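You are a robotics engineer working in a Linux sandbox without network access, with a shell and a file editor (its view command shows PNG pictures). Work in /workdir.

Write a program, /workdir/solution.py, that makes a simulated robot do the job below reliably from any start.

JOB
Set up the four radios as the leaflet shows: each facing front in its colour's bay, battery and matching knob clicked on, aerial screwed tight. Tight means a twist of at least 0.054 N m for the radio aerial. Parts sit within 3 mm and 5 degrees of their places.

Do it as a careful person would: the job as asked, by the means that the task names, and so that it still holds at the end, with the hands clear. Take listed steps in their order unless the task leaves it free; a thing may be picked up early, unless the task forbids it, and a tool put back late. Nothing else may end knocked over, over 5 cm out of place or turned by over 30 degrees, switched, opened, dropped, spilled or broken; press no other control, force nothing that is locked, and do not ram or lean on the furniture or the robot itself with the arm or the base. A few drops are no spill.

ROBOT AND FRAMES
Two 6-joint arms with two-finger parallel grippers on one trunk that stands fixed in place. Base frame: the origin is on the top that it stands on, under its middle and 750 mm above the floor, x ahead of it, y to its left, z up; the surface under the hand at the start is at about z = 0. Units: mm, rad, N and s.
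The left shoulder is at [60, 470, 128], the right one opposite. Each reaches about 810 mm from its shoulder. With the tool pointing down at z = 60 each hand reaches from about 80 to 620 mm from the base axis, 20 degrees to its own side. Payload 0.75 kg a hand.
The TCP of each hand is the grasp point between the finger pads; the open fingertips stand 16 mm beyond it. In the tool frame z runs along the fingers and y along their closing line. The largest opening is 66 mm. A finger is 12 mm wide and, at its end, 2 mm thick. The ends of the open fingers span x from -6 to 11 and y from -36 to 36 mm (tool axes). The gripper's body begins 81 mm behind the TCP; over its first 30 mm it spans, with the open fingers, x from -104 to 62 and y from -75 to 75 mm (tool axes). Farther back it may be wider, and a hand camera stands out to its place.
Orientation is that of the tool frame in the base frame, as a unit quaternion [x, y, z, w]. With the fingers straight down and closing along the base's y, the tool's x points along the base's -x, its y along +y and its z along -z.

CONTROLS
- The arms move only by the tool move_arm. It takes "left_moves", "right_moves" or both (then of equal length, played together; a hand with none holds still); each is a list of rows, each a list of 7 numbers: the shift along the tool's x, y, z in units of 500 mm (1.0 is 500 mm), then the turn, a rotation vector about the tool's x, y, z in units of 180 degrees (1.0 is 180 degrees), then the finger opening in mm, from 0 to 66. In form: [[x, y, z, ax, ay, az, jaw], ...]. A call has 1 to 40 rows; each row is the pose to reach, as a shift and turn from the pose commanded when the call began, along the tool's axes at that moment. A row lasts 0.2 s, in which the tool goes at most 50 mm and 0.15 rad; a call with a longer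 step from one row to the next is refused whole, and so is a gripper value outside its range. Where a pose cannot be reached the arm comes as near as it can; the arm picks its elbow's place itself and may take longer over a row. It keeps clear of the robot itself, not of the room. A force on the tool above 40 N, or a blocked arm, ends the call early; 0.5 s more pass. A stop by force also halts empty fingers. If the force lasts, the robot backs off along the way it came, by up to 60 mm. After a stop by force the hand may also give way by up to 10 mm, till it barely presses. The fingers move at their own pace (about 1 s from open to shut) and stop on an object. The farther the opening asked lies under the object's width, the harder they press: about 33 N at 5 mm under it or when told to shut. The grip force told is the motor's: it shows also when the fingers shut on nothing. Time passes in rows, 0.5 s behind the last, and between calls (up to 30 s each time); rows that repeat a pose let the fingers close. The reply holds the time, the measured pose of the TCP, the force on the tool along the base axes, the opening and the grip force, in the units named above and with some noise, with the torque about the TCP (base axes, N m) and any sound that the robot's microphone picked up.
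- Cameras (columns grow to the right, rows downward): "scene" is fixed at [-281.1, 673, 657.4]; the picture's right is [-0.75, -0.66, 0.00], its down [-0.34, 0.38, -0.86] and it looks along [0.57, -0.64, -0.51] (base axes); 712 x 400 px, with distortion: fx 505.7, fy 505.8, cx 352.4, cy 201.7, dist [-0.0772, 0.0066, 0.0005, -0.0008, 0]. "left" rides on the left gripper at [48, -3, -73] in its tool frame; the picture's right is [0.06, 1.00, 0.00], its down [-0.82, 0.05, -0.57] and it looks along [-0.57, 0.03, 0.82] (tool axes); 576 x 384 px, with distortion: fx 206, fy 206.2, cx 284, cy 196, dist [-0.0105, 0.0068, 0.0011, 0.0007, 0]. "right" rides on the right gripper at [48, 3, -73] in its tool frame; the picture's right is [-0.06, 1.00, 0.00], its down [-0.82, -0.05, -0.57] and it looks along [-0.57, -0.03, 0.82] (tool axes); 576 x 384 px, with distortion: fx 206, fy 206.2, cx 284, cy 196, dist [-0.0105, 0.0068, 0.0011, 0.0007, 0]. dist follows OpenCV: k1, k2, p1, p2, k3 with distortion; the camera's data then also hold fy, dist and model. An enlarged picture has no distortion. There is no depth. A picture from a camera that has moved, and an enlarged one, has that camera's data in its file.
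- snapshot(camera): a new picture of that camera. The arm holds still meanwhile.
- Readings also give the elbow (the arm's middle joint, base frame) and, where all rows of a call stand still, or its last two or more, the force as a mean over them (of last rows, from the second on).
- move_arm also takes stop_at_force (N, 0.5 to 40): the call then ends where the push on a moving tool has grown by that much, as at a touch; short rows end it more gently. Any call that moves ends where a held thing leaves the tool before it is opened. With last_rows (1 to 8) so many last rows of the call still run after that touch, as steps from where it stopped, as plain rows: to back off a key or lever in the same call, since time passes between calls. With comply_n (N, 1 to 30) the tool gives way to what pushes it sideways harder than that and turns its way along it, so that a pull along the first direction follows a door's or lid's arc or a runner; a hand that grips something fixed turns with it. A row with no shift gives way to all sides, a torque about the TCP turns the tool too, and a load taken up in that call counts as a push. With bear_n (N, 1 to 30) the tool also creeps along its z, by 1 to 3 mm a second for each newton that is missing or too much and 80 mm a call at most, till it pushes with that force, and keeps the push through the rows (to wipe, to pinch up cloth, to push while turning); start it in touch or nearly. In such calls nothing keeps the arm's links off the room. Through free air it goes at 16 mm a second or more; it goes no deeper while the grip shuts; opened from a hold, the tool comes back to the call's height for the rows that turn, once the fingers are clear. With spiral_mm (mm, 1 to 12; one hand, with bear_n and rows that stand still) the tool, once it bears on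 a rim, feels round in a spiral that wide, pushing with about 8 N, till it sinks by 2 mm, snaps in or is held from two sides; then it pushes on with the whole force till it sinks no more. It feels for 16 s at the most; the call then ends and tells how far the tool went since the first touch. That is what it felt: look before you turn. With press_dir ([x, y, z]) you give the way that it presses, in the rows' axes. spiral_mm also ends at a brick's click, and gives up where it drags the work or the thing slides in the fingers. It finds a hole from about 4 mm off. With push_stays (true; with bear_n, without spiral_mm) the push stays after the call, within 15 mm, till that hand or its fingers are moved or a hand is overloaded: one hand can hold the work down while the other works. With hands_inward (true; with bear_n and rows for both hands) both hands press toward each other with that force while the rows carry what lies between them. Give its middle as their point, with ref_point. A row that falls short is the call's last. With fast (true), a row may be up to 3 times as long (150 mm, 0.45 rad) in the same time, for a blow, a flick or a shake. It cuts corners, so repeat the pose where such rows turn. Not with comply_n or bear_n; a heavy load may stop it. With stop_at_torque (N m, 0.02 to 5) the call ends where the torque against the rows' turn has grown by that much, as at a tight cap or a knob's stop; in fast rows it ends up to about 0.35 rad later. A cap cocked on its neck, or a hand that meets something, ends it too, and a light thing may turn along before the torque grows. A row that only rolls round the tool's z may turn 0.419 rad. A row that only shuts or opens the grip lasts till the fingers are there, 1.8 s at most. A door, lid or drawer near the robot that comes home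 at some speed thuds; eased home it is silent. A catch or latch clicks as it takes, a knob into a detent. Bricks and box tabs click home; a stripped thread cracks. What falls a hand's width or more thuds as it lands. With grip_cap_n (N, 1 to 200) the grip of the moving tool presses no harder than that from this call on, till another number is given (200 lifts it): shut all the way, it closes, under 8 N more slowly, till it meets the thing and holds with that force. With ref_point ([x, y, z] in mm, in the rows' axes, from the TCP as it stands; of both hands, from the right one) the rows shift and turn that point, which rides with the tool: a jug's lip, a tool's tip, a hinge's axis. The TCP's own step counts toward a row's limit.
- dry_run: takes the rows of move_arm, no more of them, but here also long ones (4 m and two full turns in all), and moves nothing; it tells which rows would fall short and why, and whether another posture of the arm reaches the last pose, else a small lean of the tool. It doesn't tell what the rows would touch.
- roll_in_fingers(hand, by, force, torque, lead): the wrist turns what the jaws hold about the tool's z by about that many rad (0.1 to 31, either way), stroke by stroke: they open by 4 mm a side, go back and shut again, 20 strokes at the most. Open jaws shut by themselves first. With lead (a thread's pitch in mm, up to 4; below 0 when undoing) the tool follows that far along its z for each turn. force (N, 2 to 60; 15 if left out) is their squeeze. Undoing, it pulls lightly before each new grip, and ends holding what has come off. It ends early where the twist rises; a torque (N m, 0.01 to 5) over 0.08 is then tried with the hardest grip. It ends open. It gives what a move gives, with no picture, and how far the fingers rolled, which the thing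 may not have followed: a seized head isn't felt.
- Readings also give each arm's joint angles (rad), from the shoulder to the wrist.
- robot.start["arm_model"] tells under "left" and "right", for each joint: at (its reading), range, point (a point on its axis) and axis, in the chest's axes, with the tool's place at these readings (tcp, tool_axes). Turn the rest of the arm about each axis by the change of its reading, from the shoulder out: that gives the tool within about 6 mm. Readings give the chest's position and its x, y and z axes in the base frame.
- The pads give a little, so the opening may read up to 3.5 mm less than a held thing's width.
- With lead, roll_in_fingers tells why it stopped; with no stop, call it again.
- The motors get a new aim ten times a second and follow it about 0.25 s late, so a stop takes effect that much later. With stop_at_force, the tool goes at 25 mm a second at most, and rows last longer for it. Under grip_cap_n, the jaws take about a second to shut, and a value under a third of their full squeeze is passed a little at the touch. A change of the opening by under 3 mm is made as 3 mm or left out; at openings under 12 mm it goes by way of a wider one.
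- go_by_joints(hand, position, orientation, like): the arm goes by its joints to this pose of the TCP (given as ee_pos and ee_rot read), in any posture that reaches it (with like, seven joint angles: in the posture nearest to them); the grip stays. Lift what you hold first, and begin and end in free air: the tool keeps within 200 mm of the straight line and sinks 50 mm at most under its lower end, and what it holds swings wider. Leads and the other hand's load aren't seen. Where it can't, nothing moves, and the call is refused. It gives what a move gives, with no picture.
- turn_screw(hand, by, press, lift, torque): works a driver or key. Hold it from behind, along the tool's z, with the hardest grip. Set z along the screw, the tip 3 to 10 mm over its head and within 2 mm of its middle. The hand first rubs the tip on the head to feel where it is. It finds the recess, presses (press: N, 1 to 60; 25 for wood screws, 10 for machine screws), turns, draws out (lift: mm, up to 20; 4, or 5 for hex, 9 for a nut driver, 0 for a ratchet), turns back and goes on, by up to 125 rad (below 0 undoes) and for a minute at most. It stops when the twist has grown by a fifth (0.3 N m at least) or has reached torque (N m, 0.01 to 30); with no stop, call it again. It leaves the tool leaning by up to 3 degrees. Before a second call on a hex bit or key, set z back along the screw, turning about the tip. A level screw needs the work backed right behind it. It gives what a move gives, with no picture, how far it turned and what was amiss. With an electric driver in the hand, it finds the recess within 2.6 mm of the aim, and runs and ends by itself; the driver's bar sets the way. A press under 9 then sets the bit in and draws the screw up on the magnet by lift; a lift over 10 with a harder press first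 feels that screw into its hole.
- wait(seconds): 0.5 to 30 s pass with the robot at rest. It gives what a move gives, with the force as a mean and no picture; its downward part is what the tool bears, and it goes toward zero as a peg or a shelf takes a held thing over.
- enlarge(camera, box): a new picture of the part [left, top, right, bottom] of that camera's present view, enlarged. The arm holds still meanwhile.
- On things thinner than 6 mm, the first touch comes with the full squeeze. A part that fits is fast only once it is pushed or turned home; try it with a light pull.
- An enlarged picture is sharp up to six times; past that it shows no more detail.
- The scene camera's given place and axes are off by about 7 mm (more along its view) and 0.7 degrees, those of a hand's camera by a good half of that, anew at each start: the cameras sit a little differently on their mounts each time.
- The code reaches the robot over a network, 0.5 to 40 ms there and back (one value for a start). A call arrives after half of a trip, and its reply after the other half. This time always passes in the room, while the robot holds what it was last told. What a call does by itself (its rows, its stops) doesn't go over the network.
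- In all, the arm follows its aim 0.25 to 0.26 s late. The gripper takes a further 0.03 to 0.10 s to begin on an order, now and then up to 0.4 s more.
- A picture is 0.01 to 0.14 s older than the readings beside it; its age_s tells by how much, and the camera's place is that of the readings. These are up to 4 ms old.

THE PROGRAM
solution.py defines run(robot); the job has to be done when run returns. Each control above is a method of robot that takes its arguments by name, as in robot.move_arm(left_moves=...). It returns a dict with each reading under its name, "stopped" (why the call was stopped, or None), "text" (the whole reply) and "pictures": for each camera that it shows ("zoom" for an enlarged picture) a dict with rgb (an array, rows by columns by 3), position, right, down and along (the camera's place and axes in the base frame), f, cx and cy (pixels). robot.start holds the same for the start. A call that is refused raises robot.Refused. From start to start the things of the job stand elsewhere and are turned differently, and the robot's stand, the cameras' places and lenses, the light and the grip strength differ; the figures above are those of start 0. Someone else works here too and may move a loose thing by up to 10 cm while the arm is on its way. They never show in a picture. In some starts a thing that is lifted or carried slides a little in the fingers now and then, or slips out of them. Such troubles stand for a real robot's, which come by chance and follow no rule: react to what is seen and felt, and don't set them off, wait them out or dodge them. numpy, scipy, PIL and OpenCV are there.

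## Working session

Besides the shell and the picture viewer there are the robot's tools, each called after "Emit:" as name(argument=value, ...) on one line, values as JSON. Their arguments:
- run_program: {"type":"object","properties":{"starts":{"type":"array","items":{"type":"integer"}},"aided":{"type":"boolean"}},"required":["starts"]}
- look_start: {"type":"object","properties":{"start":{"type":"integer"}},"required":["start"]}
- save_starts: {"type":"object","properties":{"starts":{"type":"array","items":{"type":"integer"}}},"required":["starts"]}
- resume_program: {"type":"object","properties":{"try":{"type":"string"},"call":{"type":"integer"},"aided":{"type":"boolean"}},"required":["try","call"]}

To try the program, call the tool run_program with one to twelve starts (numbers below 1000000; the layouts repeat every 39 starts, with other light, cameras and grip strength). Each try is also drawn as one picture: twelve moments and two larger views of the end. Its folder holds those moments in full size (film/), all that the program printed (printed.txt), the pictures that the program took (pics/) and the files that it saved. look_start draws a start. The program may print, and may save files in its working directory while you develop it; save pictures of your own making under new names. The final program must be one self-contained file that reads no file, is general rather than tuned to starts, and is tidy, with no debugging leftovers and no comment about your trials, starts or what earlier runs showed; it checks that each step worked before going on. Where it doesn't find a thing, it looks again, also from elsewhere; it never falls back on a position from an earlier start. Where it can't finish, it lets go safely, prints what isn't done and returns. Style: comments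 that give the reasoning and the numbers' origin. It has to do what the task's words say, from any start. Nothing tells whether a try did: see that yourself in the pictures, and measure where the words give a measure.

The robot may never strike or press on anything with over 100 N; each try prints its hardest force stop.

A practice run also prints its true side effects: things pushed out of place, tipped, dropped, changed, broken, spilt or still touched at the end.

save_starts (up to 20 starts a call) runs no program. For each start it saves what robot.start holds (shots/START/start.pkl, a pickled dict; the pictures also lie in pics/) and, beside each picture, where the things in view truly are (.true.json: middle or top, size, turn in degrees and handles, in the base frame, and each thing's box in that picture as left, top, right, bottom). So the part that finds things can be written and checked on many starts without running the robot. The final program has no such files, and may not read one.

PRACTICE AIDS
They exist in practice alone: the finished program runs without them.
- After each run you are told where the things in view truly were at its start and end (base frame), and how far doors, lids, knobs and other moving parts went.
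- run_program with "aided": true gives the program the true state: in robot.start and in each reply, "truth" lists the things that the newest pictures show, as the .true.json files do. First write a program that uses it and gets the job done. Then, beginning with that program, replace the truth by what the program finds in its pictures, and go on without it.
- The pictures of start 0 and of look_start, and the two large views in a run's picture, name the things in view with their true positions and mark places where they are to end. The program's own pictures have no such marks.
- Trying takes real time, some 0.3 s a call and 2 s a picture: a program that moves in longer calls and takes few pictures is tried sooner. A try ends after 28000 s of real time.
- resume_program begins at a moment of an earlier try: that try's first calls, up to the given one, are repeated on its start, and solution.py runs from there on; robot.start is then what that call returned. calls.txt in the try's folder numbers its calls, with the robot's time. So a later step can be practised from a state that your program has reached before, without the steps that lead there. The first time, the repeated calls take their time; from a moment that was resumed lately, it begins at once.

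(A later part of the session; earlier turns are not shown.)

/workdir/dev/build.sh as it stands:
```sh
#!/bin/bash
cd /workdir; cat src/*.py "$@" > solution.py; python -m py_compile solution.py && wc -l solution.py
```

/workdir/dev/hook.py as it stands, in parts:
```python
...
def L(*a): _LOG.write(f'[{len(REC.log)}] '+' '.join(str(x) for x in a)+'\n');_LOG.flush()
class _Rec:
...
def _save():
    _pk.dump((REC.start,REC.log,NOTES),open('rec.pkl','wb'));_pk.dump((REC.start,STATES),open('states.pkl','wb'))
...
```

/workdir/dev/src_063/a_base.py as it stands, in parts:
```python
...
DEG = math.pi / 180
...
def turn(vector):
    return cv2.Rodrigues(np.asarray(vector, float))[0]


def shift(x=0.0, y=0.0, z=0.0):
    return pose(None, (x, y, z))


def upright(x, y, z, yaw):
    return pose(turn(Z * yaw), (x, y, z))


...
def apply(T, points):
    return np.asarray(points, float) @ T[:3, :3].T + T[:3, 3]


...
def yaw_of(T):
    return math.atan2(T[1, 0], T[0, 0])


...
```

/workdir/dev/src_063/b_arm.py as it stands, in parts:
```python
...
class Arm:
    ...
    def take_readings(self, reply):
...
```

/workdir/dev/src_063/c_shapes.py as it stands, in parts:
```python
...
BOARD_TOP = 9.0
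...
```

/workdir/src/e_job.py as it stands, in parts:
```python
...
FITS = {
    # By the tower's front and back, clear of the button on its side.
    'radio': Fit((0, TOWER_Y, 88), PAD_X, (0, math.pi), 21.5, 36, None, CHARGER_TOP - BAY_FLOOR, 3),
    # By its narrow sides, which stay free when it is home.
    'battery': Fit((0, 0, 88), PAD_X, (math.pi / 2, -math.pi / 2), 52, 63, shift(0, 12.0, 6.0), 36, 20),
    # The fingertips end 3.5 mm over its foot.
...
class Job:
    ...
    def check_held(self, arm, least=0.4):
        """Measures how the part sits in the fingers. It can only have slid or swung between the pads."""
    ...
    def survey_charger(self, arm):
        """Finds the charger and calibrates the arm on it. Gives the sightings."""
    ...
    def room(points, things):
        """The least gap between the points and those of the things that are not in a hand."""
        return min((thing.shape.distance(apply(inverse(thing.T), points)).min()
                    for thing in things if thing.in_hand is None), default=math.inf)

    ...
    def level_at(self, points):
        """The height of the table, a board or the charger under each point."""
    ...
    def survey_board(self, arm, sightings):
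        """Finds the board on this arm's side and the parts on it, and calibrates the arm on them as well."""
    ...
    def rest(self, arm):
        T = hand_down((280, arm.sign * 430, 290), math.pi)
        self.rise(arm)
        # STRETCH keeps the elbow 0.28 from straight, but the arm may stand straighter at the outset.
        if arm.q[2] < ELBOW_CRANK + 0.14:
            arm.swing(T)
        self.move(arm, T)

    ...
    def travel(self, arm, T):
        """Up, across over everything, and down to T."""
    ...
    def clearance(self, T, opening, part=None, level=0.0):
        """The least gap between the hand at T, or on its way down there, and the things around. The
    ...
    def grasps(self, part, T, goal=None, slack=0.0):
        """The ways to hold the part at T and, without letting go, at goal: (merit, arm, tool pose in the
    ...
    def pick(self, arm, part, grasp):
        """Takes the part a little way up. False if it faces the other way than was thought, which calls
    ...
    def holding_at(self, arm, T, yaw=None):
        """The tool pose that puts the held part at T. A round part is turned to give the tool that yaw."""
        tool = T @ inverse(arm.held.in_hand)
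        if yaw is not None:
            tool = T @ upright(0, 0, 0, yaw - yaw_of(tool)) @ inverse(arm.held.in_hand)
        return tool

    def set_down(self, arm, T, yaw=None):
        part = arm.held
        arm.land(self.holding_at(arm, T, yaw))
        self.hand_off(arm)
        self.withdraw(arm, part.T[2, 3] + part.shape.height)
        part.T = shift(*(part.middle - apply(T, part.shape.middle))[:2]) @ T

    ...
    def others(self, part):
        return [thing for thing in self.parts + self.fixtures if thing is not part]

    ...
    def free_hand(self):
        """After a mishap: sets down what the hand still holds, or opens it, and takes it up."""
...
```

```bash
cd /workdir; grep -H "REVERSED\|MISHAP\|FOUND\|IDENT\|picked False" runs/065_*/log.txt | cut -c1-170; for s in 36 75 114; do head -2 runs/065_start$s/log.txt | head -1 | cut -c1-700; done; awk -F'[][]' '$2>=225 && $2<=300' runs/065_start36/log.txt | cut -c1-170 | head -50
```

```text
runs/065_start114/log.txt:[220]   REVERSED battery [ 311.9 -254.9    9. ]
runs/065_start114/log.txt:[220]   picked False right battery w 65.9 None
runs/065_start36/log.txt:[216]   REVERSED battery [ 311.5 -255.1    9. ]
runs/065_start36/log.txt:[216]   picked False right battery w 65.9 None
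runs/065_start71/log.txt:[293]   picked False right battery w 65.1 None
runs/065_start71/log.txt:[567]   MISHAP the red knob is not where it was __init__ pick
runs/065_start71/log.txt:[597]   IDENT 4 views merit 0.90 [253.2 304.3  20.5] tilt 1
runs/065_start71/log.txt:[597]   FOUND AGAIN red knob [253.3 304.3  17.5] tilt 0 yaw 172 buried 0.0
runs/065_start75/log.txt:[213]   REVERSED battery [ 311.1 -255.2    9. ]
runs/065_start75/log.txt:[213]   picked False right battery w 66.0 None
runs/065_start77/log.txt:[528]   MISHAP the red knob is not where it was __init__ pick
runs/065_start77/log.txt:[557]   IDENT 4 views merit 0.91 [289.4 316.5  19.6] tilt 0
runs/065_start77/log.txt:[557]   FOUND AGAIN red knob [289.4 316.5  17.5] tilt 0 yaw -4 buried 0.0
[28] survey right [ 0.  -0.1 -0.6 -3.3  0.8 -1.5] [-0.1 -0.   0.3] [-0.4 -0.1  0. ] [ -1.5   0.2 -11. ] [('charger', array([253.7,  -9.3]), 44), ('board', array([ 289., -319.]), -92), ('aerial', array([ 220. , -227.6]), 0), ('battery', array([ 312.5, -254.1]), -87), ('aerial', array([ 215.4, -347.7]), 0), ('battery', array([ 288.5, -378. ]), -93), ('red radio', array([ 362.3, -370.2]), -92), ('green radio', array([ 363.5, -260.6]), -92), ('green knob', array([ 213.4, -404. ]), 0), ('blue knob', array([ 218.1, -283.9]), 0)]
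[28] survey right [ 0.1 -0.4 -0.6 -3.4  0.8 -1.7] [-0.2 -0.2 -1. ] [-0.4 -0.1  0. ] [-1.3  0.9 -0.1] [('charger', array([253.9,  -9.6]), 44), ('board', array([ 289., -319.]), -92), ('aerial', array([ 220.4, -228.7]), 1), ('battery', array([ 313.1, -255.2]), -88), ('aerial', array([ 210.6, -343. ]), 0), ('battery', array([ 288.7, -378.2]), -94), ('red radio', array([ 362.8, -371. ]), -93), ('green radio', array([ 363.7, -261.2]), -92), ('green knob', array([ 214.1, -404.9]), 0), ('blue knob', array([ 218.5, -284.7]), 0)]
[29] survey right [ 0.2 -0.5 -0.4 -3.5  0.8 -1.7] [-0.2  0.   0.1] [-0.3  0.   0. ] [ 2.5 -0.5 -2.1] [('charger', array([253.5,  -9.1]), 45), ('board', array([ 289., -319.]), -92), ('aerial', array([ 220.2, -228.5]), 0), ('battery', array([ 312.9, -254.9]), -86), ('aerial', array([ 216. , -348.8]), 0), ('battery', array([ 289. , -377.9]), -93), ('red radio', array([ 363.5, -370.9]), -92), ('green radio', array([ 364.1, -261.2]), -92), ('green knob', array([ 214.2, -405.3]), 0), ('blue knob', array([ 218.5, -284.8]), 0)]
[227]     glide [ 0.5 -0.7 -0.4] [ 0.1 -0.2  0.2] [ 0.9 -0.6  1.5]
[230]     sight 50 battery held sup 0.81 n 139 d [-1.  -0.1  0.2  0.4  0.7 -0. ]
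[230]   picked True right battery w 51.2 [ 2.5 -1.  87.2]
[234]     sight 51 battery held sup 0.80 n 139 d [0. 0. 0. 0. 0. 0.]
[235]     sight 52 red radio  sup 0.87 n 47 d [-1.  -0.2  0.2  0.   0.  -0.2]
[235]    rel [  0.2   7.  103.6   0.2   0.4]
[237]     sight 53 battery held sup 0.86 n 139 d [ 0.1 -0.  -0.   0.  -0.1  0. ]
[238]     sight 54 red radio  sup 1.00 n 41 d [-0.1 -0.3 -0.2 -0.  -0.   0.3]
[238]    rel [ 0.2  3.2 54.7  0.1 -0.3]
[241]     glide [-0.   1.2 -0.2] [0.4 0.3 0.2] [0.3 0.8 1.1]
[242]     sight 55 battery held sup 0.89 n 139 d [-0. -0.  0. -0.  0.  0.]
[243]     sight 56 red radio  sup 0.95 n 44 d [ 0.1 -0.1 -0.2 -0.  -0.  -0. ]
[243]    rel [-0.9 -0.7 45.4 -0.5  0.1]
[248]     glide [-0.3 -0.4 -0.9] [-0.  -0.3 -0.2] [0.  1.2 0.5]
[249]      press 6 {} tip [152.7 -72.7  33.1] F [-0.5 -1.2  6.5] w 51.2 t 350.0
[250]     sight 57 battery held sup 0.83 n 108 d [ 0.1  2.2 -0.2  1.6 -0.1 -0.1]
[251]     sight 58 red radio  sup 0.93 n 102 d [ 0.4  0.   0.2 -0.1  0.2 -0.3]
[251]    rel [ 0.2  2.  14.9  2.1 -0.2]
[256]   !! move_arm ['heard: snap']
[257]      push [ 0.7 -0.1  0.1] [ 0.2 -0.1 -0.1] steps 6 Fmax 22 lat 6 F [-0.1 -2.3 12.6] True
[261]   done battery [0. 0. 0. 0. 0. 0.]
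[261] install battery yellow radio
[266]     sight 59 battery  sup 0.96 n 112 d [0.3 0.  1.7 0.1 0.2 0.3]
[273]     glide [0.6 0.  0.2] [ 0.1 -0.1 -0. ] [ 0.6 -0.3  2. ]
[276]     sight 60 battery held sup 0.78 n 137 d [-0.4  1.4  0.5  0.5  0.2  0. ]
[276]   picked True right battery w 51.2 [ 4.9 -0.4 87. ]
[281]     sight 61 battery held sup 0.84 n 137 d [ 0.1  0.   0.1 -0.1 -0.   0. ]
[282]     sight 62 yellow radio  sup 0.98 n 44 d [-1.1 -0.7 -0.3 -0.  -0.  -0. ]
[282]    rel [ 1.6  7.7 96.8 -0.4  0.8]
[284]     sight 63 battery held sup 0.84 n 137 d [-0.  0. -0.  0.  0.  0.]
[285]     sight 64 yellow radio  sup 0.90 n 40 d [-0.1 -0.1 -0.1 -0.  -0.  -0.3]
[285]    rel [-0.5  5.6 56.8  0.3  0.4]
[289]     glide [-0.2  1.   1.3] [-0.1 -0.3 -0. ] [1.6 4.9 0.5]
[290]     sight 65 battery held sup 0.82 n 137 d [ 0.  0. -0.  0. -0.  0.]
[291]     sight 66 yellow radio  sup 1.00 n 44 d [0.  0.  0.2 0.  0.  0.4]
[291]    rel [-0.4 -0.8 43.5  0.3  0.1]
[295]     glide [ 0.1  0.  -3. ] [-0.7 -0.5 -0.2] [0.4 0.8 0.1]
[296]   !! move_arm ['the right tool went since the first touch: [-0.2, -0.2, -5.8]', 'stopped in row 3 (right hand): it sank and bears again, or is held from two sides; 
[296]      press 6 {'spiral_mm': 2} tip [208.3 -17.8  33.2] F [-0.8 -0.7 -0.4] w 51.2 t 406.1
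[297]     sight 67 battery held sup 0.81 n 108 d [-0.8  2.2 -0.2  1.6  0.6 -0.3]
[298]     sight 68 yellow radio  sup 0.93 n 102 d [ 0.4  0.3  0.4 -0.1  0.2 -0.3]
[298]    rel [-0.3  2.3 14.9  2.7 -0.2]
```

```bash
cd /workdir/dev; cat > x22.py <<'E'
def run(robot):
    global REC,JOB
    REC=_Rec(robot);JOB=job=Job(REC)
    rng=np.random.default_rng(int(abs(robot.start['right_ee_pos'][0]*1000+robot.start['pictures']['scene']['f']*77)))
    try:
        for arm in job.arms: job.rest(arm)
        for arm in job.arms: job.survey_board(arm,job.survey_charger(arm))
        job.working=1
        for name,side in (('battery',1),('aerial',1),('battery',-1),('aerial',-1)):
            if name=='aerial' and rng.random()<0.4: continue
            parts=[p for p in job.parts if p.name==name and p.T[1,3]*side>0];part=parts[rng.integers(len(parts))]
            for _ in range(3000):
                d=rng.uniform(15,45)*turn(Z*rng.uniform(0,7))@X
                T=upright(*(part.T[:3,3]+d)[:2],BOARD_TOP,rng.uniform(0,2*math.pi))
                foot=apply(T,np.r_[[(x,y,z) for x in np.linspace(-26,26,12) for y in (-8.5,8.5) for z in (5,20,45)]] if name=='battery' else part.shape.corners+3*Z)
                if job.level_at(foot).min()<BOARD_TOP or job.room(foot,[o for o in job.others(part) if o.name!='board'])<3.5: continue
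                ways=[w for w in job.grasps(part,part.T,T) if job.clearance(T@w[2],FITS[name].opening,part,BOARD_TOP)>6]
                if ways: break
            else: L('no spot',part);continue
            _,arm,grasp=ways[0]
            try:
                if job.pick(arm,part,grasp):
                    job.travel(arm,shift(z=22)@job.holding_at(arm,T));job.check_held(arm);job.set_down(arm,T)
                    L('SCATTERED',part,d,T[:3,3],round(yaw_of(T)/DEG))
            except Trouble: job.free_hand()
        job.rest(job.active)
        last=job.active.reply
        JOB=new=Job(REC)
        for arm,old in zip(new.arms,job.arms):
            arm.take_readings(old.reply);arm.aim,arm.aim_q,arm.play=old.aim,old.aim_q,old.play
        L('AFRESH')
        new.run()
    except Exception: L(_tb.format_exc());print(_tb.format_exc().strip().split('\n')[-1])
    finally: _save()
E
cd ..; dev/build.sh dev/hook.py dev/x22.py
```

```text
2334 solution.py
```

Emit:
run_program(starts=[59,60,61,62,63,64,65,66], aided=true)

```text
start 59: the program ran to its end; ended at 6687 s after 2748 calls; force stops 0; side effects: crew radios battery1 on the floor; picture: runs/066_start59/film.png
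truly, at the start (base frame, mm): radio charger middle [264.0, -21.0, 17.0], turned 49.0 degrees; red crew radio middle [354.0, -369.0, 63.0], turned -116.0 degrees; yellow crew radio middle [367.0, 372.0, 63.0], turned -90.0 degrees; green crew radio middle [355.0, -236.0, 63.0], turned -106.0 degrees; blue crew radio middle [367.0, 252.0, 63.0], turned -90.0 degrees; radio battery middle [297.0, -372.0, 55.0], turned -90.0 degrees; red channel knob middle [223.0, 354.0, 18.0], turned -87.0 degrees; radio aerial middle [223.0, -344.0, 40.0], turned -90.0 degrees; radio battery middle [297.0, 372.0, 55.0], turned -90.0 degrees; yellow channel knob middle [231.0, 205.0, 18.0], turned 164.0 degrees; radio aerial middle [223.0, 400.0, 40.0], turned -90.0 degrees; radio battery middle [297.0, -252.0, 55.0], turned -90.0 degrees; green channel knob middle [213.0, -399.0, 18.0], turned 125.0 degrees; radio aerial middle [223.0, -224.0, 40.0], turned -90.0 degrees; radio battery middle [297.0, 252.0, 55.0], turned -90.0 degrees; blue channel knob middle [223.0, -280.0, 18.0], turned -90.0 degrees
truly, at the end (base frame, mm): radio charger middle [264.0, -21.0, 17.0], turned 49.0 degrees; red crew radio middle [177.0, -100.0, 66.0], turned 50.0 degrees; yellow crew radio middle [228.0, -41.0, 66.0], turned 50.0 degrees; green crew radio middle [279.0, 18.0, 66.0], turned 50.0 degrees; blue crew radio middle [329.0, 77.0, 66.0], turned 50.0 degrees; radio battery middle [431.0, -1116.0, -741.0], turned -160.0 degrees; red channel knob middle [193.0, -96.0, 119.0], turned -68.0 degrees; radio aerial middle [227.0, -57.0, 141.0], turned 9.0 degrees; radio battery middle [270.0, 25.0, 64.0], turned 50.0 degrees; yellow channel knob middle [244.0, -37.0, 119.0], turned 2.0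 degrees; radio aerial middle [328.0, 62.0, 141.0], turned 26.0 degrees; radio battery middle [168.0, -93.0, 64.0], turned 50.0 degrees; green channel knob middle [294.0, 23.0, 119.0], turned -125.0 degrees; radio aerial middle [176.0, -116.0, 141.0], turned -8.0 degrees; radio battery middle [321.0, 85.0, 64.0], turned 50.0 degrees; blue channel knob middle [345.0, 82.0, 119.0], turned 175.0 degrees
the battery could not be fitted; the battery is not in the fingers any more; the battery was not found
the battery was not found
Not done: yellow radio's battery

start 60: the program ran to its end; ended at 3676 s after 1888 calls; force stops 0; side effects: none; picture: runs/066_start60/film.png
truly, at the start (base frame, mm): radio charger middle [227.0, 46.0, 17.0], turned 97.0 degrees; red crew radio middle [360.0, -312.0, 63.0], turned -176.0 degrees; yellow crew radio middle [365.0, 390.0, 63.0], turned -135.0 degrees; green crew radio middle [367.0, -202.0, 63.0], turned -90.0 degrees; blue crew radio middle [367.0, 292.0, 63.0], turned -93.0 degrees; radio battery middle [297.0, -322.0, 55.0], turned -90.0 degrees; red channel knob middle [228.0, 392.0, 18.0], turned -93.0 degrees; radio aerial middle [223.0, -294.0, 40.0], turned -90.0 degrees; radio battery middle [303.0, 416.0, 55.0], turned -93.0 degrees; yellow channel knob middle [212.0, 258.0, 18.0], turned -10.0 degrees; radio aerial middle [231.0, 448.0, 40.0], turned -93.0 degrees; radio battery middle [297.0, -202.0, 55.0], turned -90.0 degrees; green channel knob middle [223.0, -350.0, 18.0], turned -90.0 degrees; radio aerial middle [223.0, -174.0, 40.0], turned -90.0 degrees; radio battery middle [296.0, 296.0, 55.0], turned -93.0 degrees; blue channel knob middle [216.0, -214.0, 18.0], turned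 166.0 degrees
truly, at the end (base frame, mm): radio charger middle [227.0, 47.0, 17.0], turned 97.0 degrees; red crew radio middle [227.0, -72.0, 66.0], turned 97.0 degrees; yellow crew radio middle [218.0, 6.0, 66.0], turned 98.0 degrees; green crew radio middle [208.0, 83.0, 66.0], turned 97.0 degrees; blue crew radio middle [199.0, 161.0, 66.0], turned 97.0 degrees; radio battery middle [216.0, -73.0, 64.0], turned 98.0 degrees; red channel knob middle [234.0, -57.0, 119.0], turned -162.0 degrees; radio aerial middle [229.0, -5.0, 141.0], turned 129.0 degrees; radio battery middle [188.0, 159.0, 64.0], turned 97.0 degrees; yellow channel knob middle [225.0, 21.0, 119.0], turned -122.0 degrees; radio aerial middle [219.0, 72.0, 141.0], turned 97.0 degrees; radio battery middle [207.0, 4.0, 64.0], turned 98.0 degrees; green channel knob middle [216.0, 98.0, 119.0], turned 123.0 degrees; radio aerial middle [238.0, -83.0, 141.0], turned 43.0 degrees; radio battery middle [197.0, 82.0, 64.0], turned 97.0 degrees; blue channel knob middle [206.0, 175.0, 119.0], turned 8.0 degrees
All four radios are set up.

start 61: the program ran to its end; ended at 3350 s after 1747 calls; force stops 0; side effects: none; picture: runs/066_start61/film.png
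truly, at the start (base frame, mm): radio charger middle [247.0, 40.0, 17.0], turned -34.0 degrees; red crew radio middle [351.0, -373.0, 63.0], turned -90.0 degrees; yellow crew radio middle [367.0, 372.0, 63.0], turned -90.0 degrees; green crew radio middle [350.0, -253.0, 63.0], turned -90.0 degrees; blue crew radio middle [367.0, 252.0, 63.0], turned -90.0 degrees; radio battery middle [280.0, -374.0, 55.0], turned -90.0 degrees; radio aerial middle [207.0, -346.0, 40.0], turned -90.0 degrees; radio battery middle [297.0, 372.0, 55.0], turned -90.0 degrees; yellow channel knob middle [212.0, 212.0, 18.0], turned 162.0 degrees; radio aerial middle [223.0, 400.0, 40.0], turned -90.0 degrees; radio battery middle [280.0, -254.0, 55.0], turned -90.0 degrees; green channel knob middle [221.0, -387.0, 18.0], turned -136.0 degrees; radio aerial middle [206.0, -226.0, 40.0], turned -90.0 degrees; radio battery middle [297.0, 252.0, 55.0], turned -90.0 degrees; blue channel knob middle [213.0, -275.0, 18.0], turned -102.0 degrees; radio aerial middle [223.0, 280.0, 40.0], turned -90.0 degrees
truly, at the end (base frame, mm): radio charger middle [247.0, 40.0, 17.0], turned -34.0 degrees; red crew radio middle [158.0, 118.0, 66.0], turned -34.0 degrees; yellow crew radio middle [223.0, 73.0, 66.0], turned -34.0 degrees; green crew radio middle [287.0, 29.0, 66.0], turned -33.0 degrees; blue crew radio middle [351.0, -15.0, 66.0], turned -33.0 degrees; radio battery middle [357.0, -5.0, 64.0], turned -33.0 degrees; red channel knob middle [164.0, 103.0, 119.0], turned 63.0 degrees; radio aerial middle [336.0, -15.0, 141.0], turned 29.0 degrees; radio battery middle [164.0, 127.0, 64.0], turned -34.0 degrees; yellow channel knob middle [229.0, 58.0, 119.0], turned -69.0 degrees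; radio aerial middle [143.0, 117.0, 141.0], turned -13.0 degrees; radio battery middle [293.0, 39.0, 64.0], turned -32.0 degrees; green channel knob middle [293.0, 14.0, 119.0], turned -18.0 degrees; radio aerial middle [271.0, 29.0, 141.0], turned -89.0 degrees; radio battery middle [229.0, 83.0, 64.0], turned -34.0 degrees; blue channel knob middle [357.0, -30.0, 119.0], turned -107.0 degrees
All four radios are set up.

start 62: the program ran to its end; ended at 3159 s after 1537 calls; force stops 0; side effects: none; picture: runs/066_start62/film.png
truly, at the start (base frame, mm): radio charger middle [256.0, -5.0, 17.0], turned -92.0 degrees; red crew radio middle [367.0, -372.0, 63.0], turned -90.0 degrees; yellow crew radio middle [373.0, 365.0, 63.0], turned -89.0 degrees; green crew radio middle [367.0, -252.0, 63.0], turned -90.0 degrees; blue crew radio middle [376.0, 246.0, 63.0], turned -89.0 degrees; radio battery middle [297.0, -372.0, 55.0], turned -90.0 degrees; red channel knob middle [230.0, 334.0, 18.0], turned -89.0 degrees; radio aerial middle [223.0, -344.0, 40.0], turned -90.0 degrees; radio battery middle [303.0, 364.0, 55.0], turned -89.0 degrees; yellow channel knob middle [233.0, 214.0, 18.0], turned -89.0 degrees; radio aerial middle [229.0, 390.0, 40.0], turned -89.0 degrees; radio battery middle [297.0, -252.0, 55.0], turned -90.0 degrees; green channel knob middle [210.0, -419.0, 18.0], turned -7.0 degrees; radio aerial middle [223.0, -224.0, 40.0], turned -90.0 degrees; radio battery middle [306.0, 244.0, 55.0], turned -89.0 degrees; blue channel knob middle [223.0, -280.0, 18.0], turned -90.0 degrees
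truly, at the end (base frame, mm): radio charger middle [257.0, -5.0, 17.0], turned -92.0 degrees; red crew radio middle [274.0, 112.0, 66.0], turned -91.0 degrees; yellow crew radio middle [272.0, 33.0, 66.0], turned -91.0 degrees; green crew radio middle [269.0, -44.0, 66.0], turned -91.0 degrees; blue crew radio middle [268.0, -122.0, 66.0], turned -91.0 degrees; radio battery middle [281.0, -45.0, 64.0], turned -91.0 degrees; radio aerial middle [259.0, -109.0, 141.0], turned -133.0 degrees; radio battery middle [283.0, 33.0, 64.0], turned -90.0 degrees; yellow channel knob middle [262.0, 20.0, 119.0], turned -43.0 degrees; radio battery middle [279.0, -122.0, 64.0], turned -92.0 degrees; green channel knob middle [260.0, -58.0, 119.0], turned -8.0 degrees; radio aerial middle [261.0, -32.0, 141.0], turned -147.0 degrees; radio battery middle [285.0, 111.0, 64.0], turned -90.0 degrees; blue channel knob middle [258.0, -135.0, 119.0], turned -152.0 degrees; radio aerial middle [263.0, 46.0, 141.0], turned -16.0 degrees; crew radio parts board middle [303.0, 304.0, 12.0], turned -89.0 degrees
All four radios are set up.

start 63: the program ran to its end; ended at 3335 s after 1584 calls; force stops 0; side effects: none; picture: runs/066_start63/film.png
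truly, at the start (base frame, mm): radio charger middle [253.0, 5.0, 17.0], turned -86.0 degrees; red crew radio middle [367.0, -372.0, 63.0], turned -90.0 degrees; yellow crew radio middle [352.0, 372.0, 63.0], turned -88.0 degrees; green crew radio middle [367.0, -252.0, 63.0], turned -90.0 degrees; blue crew radio middle [356.0, 252.0, 63.0], turned -88.0 degrees; radio battery middle [297.0, -372.0, 55.0], turned -90.0 degrees; red channel knob middle [209.0, 338.0, 18.0], turned -88.0 degrees; radio aerial middle [223.0, -344.0, 40.0], turned -90.0 degrees; radio battery middle [281.0, 369.0, 55.0], turned -88.0 degrees; yellow channel knob middle [230.0, 218.0, 18.0], turned 21.0 degrees; radio battery middle [297.0, -252.0, 55.0], turned -90.0 degrees; green channel knob middle [223.0, -400.0, 18.0], turned -90.0 degrees; radio aerial middle [223.0, -224.0, 40.0], turned -90.0 degrees; radio battery middle [286.0, 249.0, 55.0], turned -88.0 degrees; blue channel knob middle [223.0, -280.0, 18.0], turned -90.0 degrees; radio aerial middle [211.0, 274.0, 40.0], turned -88.0 degrees
truly, at the end (base frame, mm): radio charger middle [254.0, 5.0, 17.0], turned -86.0 degrees; red crew radio middle [260.0, 123.0, 66.0], turned -86.0 degrees; yellow crew radio middle [265.0, 45.0, 66.0], turned -86.0 degrees; green crew radio middle [270.0, -33.0, 66.0], turned -85.0 degrees; blue crew radio middle [275.0, -110.0, 66.0], turned -85.0 degrees; radio battery middle [282.0, -32.0, 64.0], turned -86.0 degrees; red channel knob middle [252.0, 109.0, 119.0], turned -38.0 degrees; radio aerial middle [265.0, -99.0, 141.0], turned 157.0 degrees; radio battery middle [277.0, 46.0, 64.0], turned -86.0 degrees; yellow channel knob middle [257.0, 31.0, 119.0], turned 71.0 degrees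; radio aerial middle [250.0, 135.0, 141.0], turned -48.0 degrees; radio battery middle [287.0, -109.0, 64.0], turned -86.0 degrees; green channel knob middle [262.0, -47.0, 119.0], turned -112.0 degrees; radio aerial middle [260.0, -21.0, 141.0], turned -140.0 degrees; radio battery middle [272.0, 124.0, 64.0], turned -86.0 degrees; blue channel knob middle [267.0, -125.0, 119.0], turned -176.0 degrees
All four radios are set up.

start 64: the program ran to its end; ended at 4401 s after 2083 calls; force stops 0; side effects: none; picture: runs/066_start64/film.png
truly, at the start (base frame, mm): radio charger middle [304.0, -53.0, 17.0], turned -65.0 degrees; red crew radio middle [367.0, -422.0, 63.0], turned -90.0 degrees; yellow crew radio middle [367.0, 322.0, 63.0], turned -90.0 degrees; green crew radio middle [372.0, -313.0, 63.0], turned -12.0 degrees; blue crew radio middle [349.0, 206.0, 63.0], turned 113.0 degrees; radio battery middle [297.0, -422.0, 55.0], turned -90.0 degrees; red channel knob middle [214.0, 287.0, 18.0], turned 50.0 degrees; radio aerial middle [223.0, -394.0, 40.0], turned -90.0 degrees; radio battery middle [297.0, 322.0, 55.0], turned -90.0 degrees; yellow channel knob middle [223.0, 174.0, 18.0], turned -90.0 degrees; radio aerial middle [223.0, 350.0, 40.0], turned -90.0 degrees; radio battery middle [297.0, -302.0, 55.0], turned -90.0 degrees; green channel knob middle [223.0, -450.0, 18.0], turned -90.0 degrees; radio aerial middle [223.0, -274.0, 40.0], turned -90.0 degrees; radio battery middle [297.0, 202.0, 55.0], turned -90.0 degrees; blue channel knob middle [223.0, -330.0, 18.0], turned -90.0 degrees
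truly, at the end (base frame, mm): radio charger middle [304.0, -53.0, 17.0], turned -65.0 degrees; red crew radio middle [268.0, 59.0, 66.0], turned -64.0 degrees; yellow crew radio middle [300.0, -12.0, 66.0], turned -64.0 degrees; green crew radio middle [333.0, -83.0, 66.0], turned -65.0 degrees; blue crew radio middle [366.0, -153.0, 66.0], turned -65.0 degrees; radio battery middle [376.0, -148.0, 64.0], turned -65.0 degrees; red channel knob middle [266.0, 43.0, 119.0], turned -29.0 degrees; radio aerial middle [353.0, -146.0, 141.0], turned -82.0 degrees; radio battery middle [278.0, 64.0, 64.0], turned -65.0 degrees; yellow channel knob middle [298.0, -28.0, 119.0], turned -3.0 degrees; radio aerial middle [287.0, -4.0, 141.0], turned -138.0 degrees; radio battery middle [344.0, -78.0, 64.0], turned -65.0 degrees; green channel knob middle [331.0, -99.0, 119.0], turned -90.0 degrees; radio aerial middle [320.0, -75.0, 141.0], turned -118.0 degrees; radio battery middle [311.0, -7.0, 64.0], turned -64.0 degrees; blue channel knob middle [364.0, -169.0, 119.0], turned -109.0 degrees
All four radios are set up.

start 65: the program ran to its end; ended at 2105 s after 1201 calls; force stops 0; side effects: none; picture: runs/066_start65/film.png
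truly, at the start (base frame, mm): radio charger middle [268.0, -7.0, 17.0], turned -84.0 degrees; red crew radio middle [378.0, -367.0, 63.0], turned -90.0 degrees; yellow crew radio middle [398.0, 369.0, 63.0], turned -140.0 degrees; green crew radio middle [377.0, -247.0, 63.0], turned -90.0 degrees; blue crew radio middle [384.0, 274.0, 63.0], turned 36.0 degrees; radio battery middle [307.0, -367.0, 55.0], turned -90.0 degrees; red channel knob middle [245.0, 354.0, 18.0], turned -122.0 degrees; radio aerial middle [233.0, -340.0, 40.0], turned -90.0 degrees; radio battery middle [311.0, 369.0, 55.0], turned -90.0 degrees; yellow channel knob middle [237.0, 221.0, 18.0], turned -90.0 degrees; radio aerial middle [237.0, 397.0, 40.0], turned -90.0 degrees; radio battery middle [307.0, -247.0, 55.0], turned -90.0 degrees; green channel knob middle [234.0, -396.0, 18.0], turned -90.0 degrees; radio aerial middle [233.0, -220.0, 40.0], turned -90.0 degrees; radio battery middle [311.0, 249.0, 55.0], turned -90.0 degrees; blue channel knob middle [233.0, -276.0, 18.0], turned -90.0 degrees
truly, at the end (base frame, mm): radio charger middle [268.0, -6.0, 17.0], turned -84.0 degrees; red crew radio middle [269.0, 112.0, 66.0], turned -83.0 degrees; yellow crew radio middle [277.0, 34.0, 66.0], turned -83.0 degrees; green crew radio middle [286.0, -44.0, 66.0], turned -83.0 degrees; blue crew radio middle [294.0, -121.0, 66.0], turned -83.0 degrees; radio battery middle [269.0, -379.0, 55.0], turned 52.0 degrees; red channel knob middle [262.0, 97.0, 119.0], turned 49.0 degrees; radio aerial middle [275.0, -32.0, 141.0], turned -120.0 degrees; radio battery middle [334.0, 361.0, 55.0], turned -93.0 degrees; yellow channel knob middle [270.0, 20.0, 119.0], turned -19.0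 degrees; radio aerial middle [258.0, 123.0, 141.0], turned -50.0 degrees; radio battery middle [306.0, -120.0, 64.0], turned -83.0 degrees; green channel knob middle [279.0, -58.0, 119.0], turned -91.0 degrees; radio aerial middle [284.0, -110.0, 141.0], turned 143.0 degrees; radio battery middle [297.0, -42.0, 64.0], turned -83.0 degrees; blue channel knob middle [287.0, -136.0, 119.0], turned -129.0 degrees
the battery could not be fitted; the battery lies where it cannot be taken
the battery could not be fitted; the battery lies where it cannot be taken
the battery could not be fitted; the battery lies where it cannot be taken
the battery could not be fitted; the battery lies where it cannot be taken
Not done: red radio's battery, yellow radio's battery

start 66: the program ran to its end; ended at 3533 s after 1659 calls; force stops 0; side effects: none; picture: runs/066_start66/film.png
truly, at the start (base frame, mm): radio charger middle [305.0, 2.0, 17.0], turned 77.0 degrees; red crew radio middle [367.0, -372.0, 63.0], turned -90.0 degrees; yellow crew radio middle [364.0, 385.0, 63.0], turned -61.0 degrees; green crew radio middle [367.0, -252.0, 63.0], turned -90.0 degrees; blue crew radio middle [329.0, 257.0, 63.0], turned -44.0 degrees; radio battery middle [297.0, -372.0, 55.0], turned -90.0 degrees; red channel knob middle [202.0, 345.0, 18.0], turned -93.0 degrees; radio aerial middle [223.0, -344.0, 40.0], turned -90.0 degrees; radio battery middle [277.0, 370.0, 55.0], turned -93.0 degrees; yellow channel knob middle [197.0, 225.0, 18.0], turned -93.0 degrees; radio battery middle [297.0, -252.0, 55.0], turned -90.0 degrees; green channel knob middle [223.0, -400.0, 18.0], turned -90.0 degrees; radio aerial middle [223.0, -224.0, 40.0], turned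 -90.0 degrees; radio battery middle [272.0, 250.0, 55.0], turned -93.0 degrees; blue channel knob middle [223.0, -280.0, 18.0], turned -90.0 degrees; radio aerial middle [199.0, 281.0, 40.0], turned -93.0 degrees
truly, at the end (base frame, mm): radio charger middle [305.0, 1.0, 17.0], turned 77.0 degrees; red crew radio middle [264.0, -110.0, 66.0], turned 77.0 degrees; yellow crew radio middle [282.0, -34.0, 66.0], turned 78.0 degrees; green crew radio middle [300.0, 42.0, 66.0], turned 78.0 degrees; blue crew radio middle [318.0, 118.0, 66.0], turned 78.0 degrees; radio battery middle [253.0, -108.0, 64.0], turned 77.0 degrees; red channel knob middle [276.0, -99.0, 119.0], turned -28.0 degrees; radio aerial middle [289.0, -48.0, 141.0], turned 80.0 degrees; radio battery middle [307.0, 120.0, 64.0], turned 78.0 degrees; yellow channel knob middle [294.0, -23.0, 119.0], turned 145.0 degrees; radio aerial middle [306.0, 28.0, 141.0], turned 110.0 degrees; radio battery middle [271.0, -32.0, 64.0], turned 78.0 degrees; green channel knob middle [312.0, 53.0, 119.0], turned -128.0 degrees; radio aerial middle [270.0, -124.0, 141.0], turned 22.0 degrees; radio battery middle [289.0, 45.0, 64.0], turned 78.0 degrees; blue channel knob middle [329.0, 129.0, 119.0], turned 127.0 degrees
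All four radios are set up.
```

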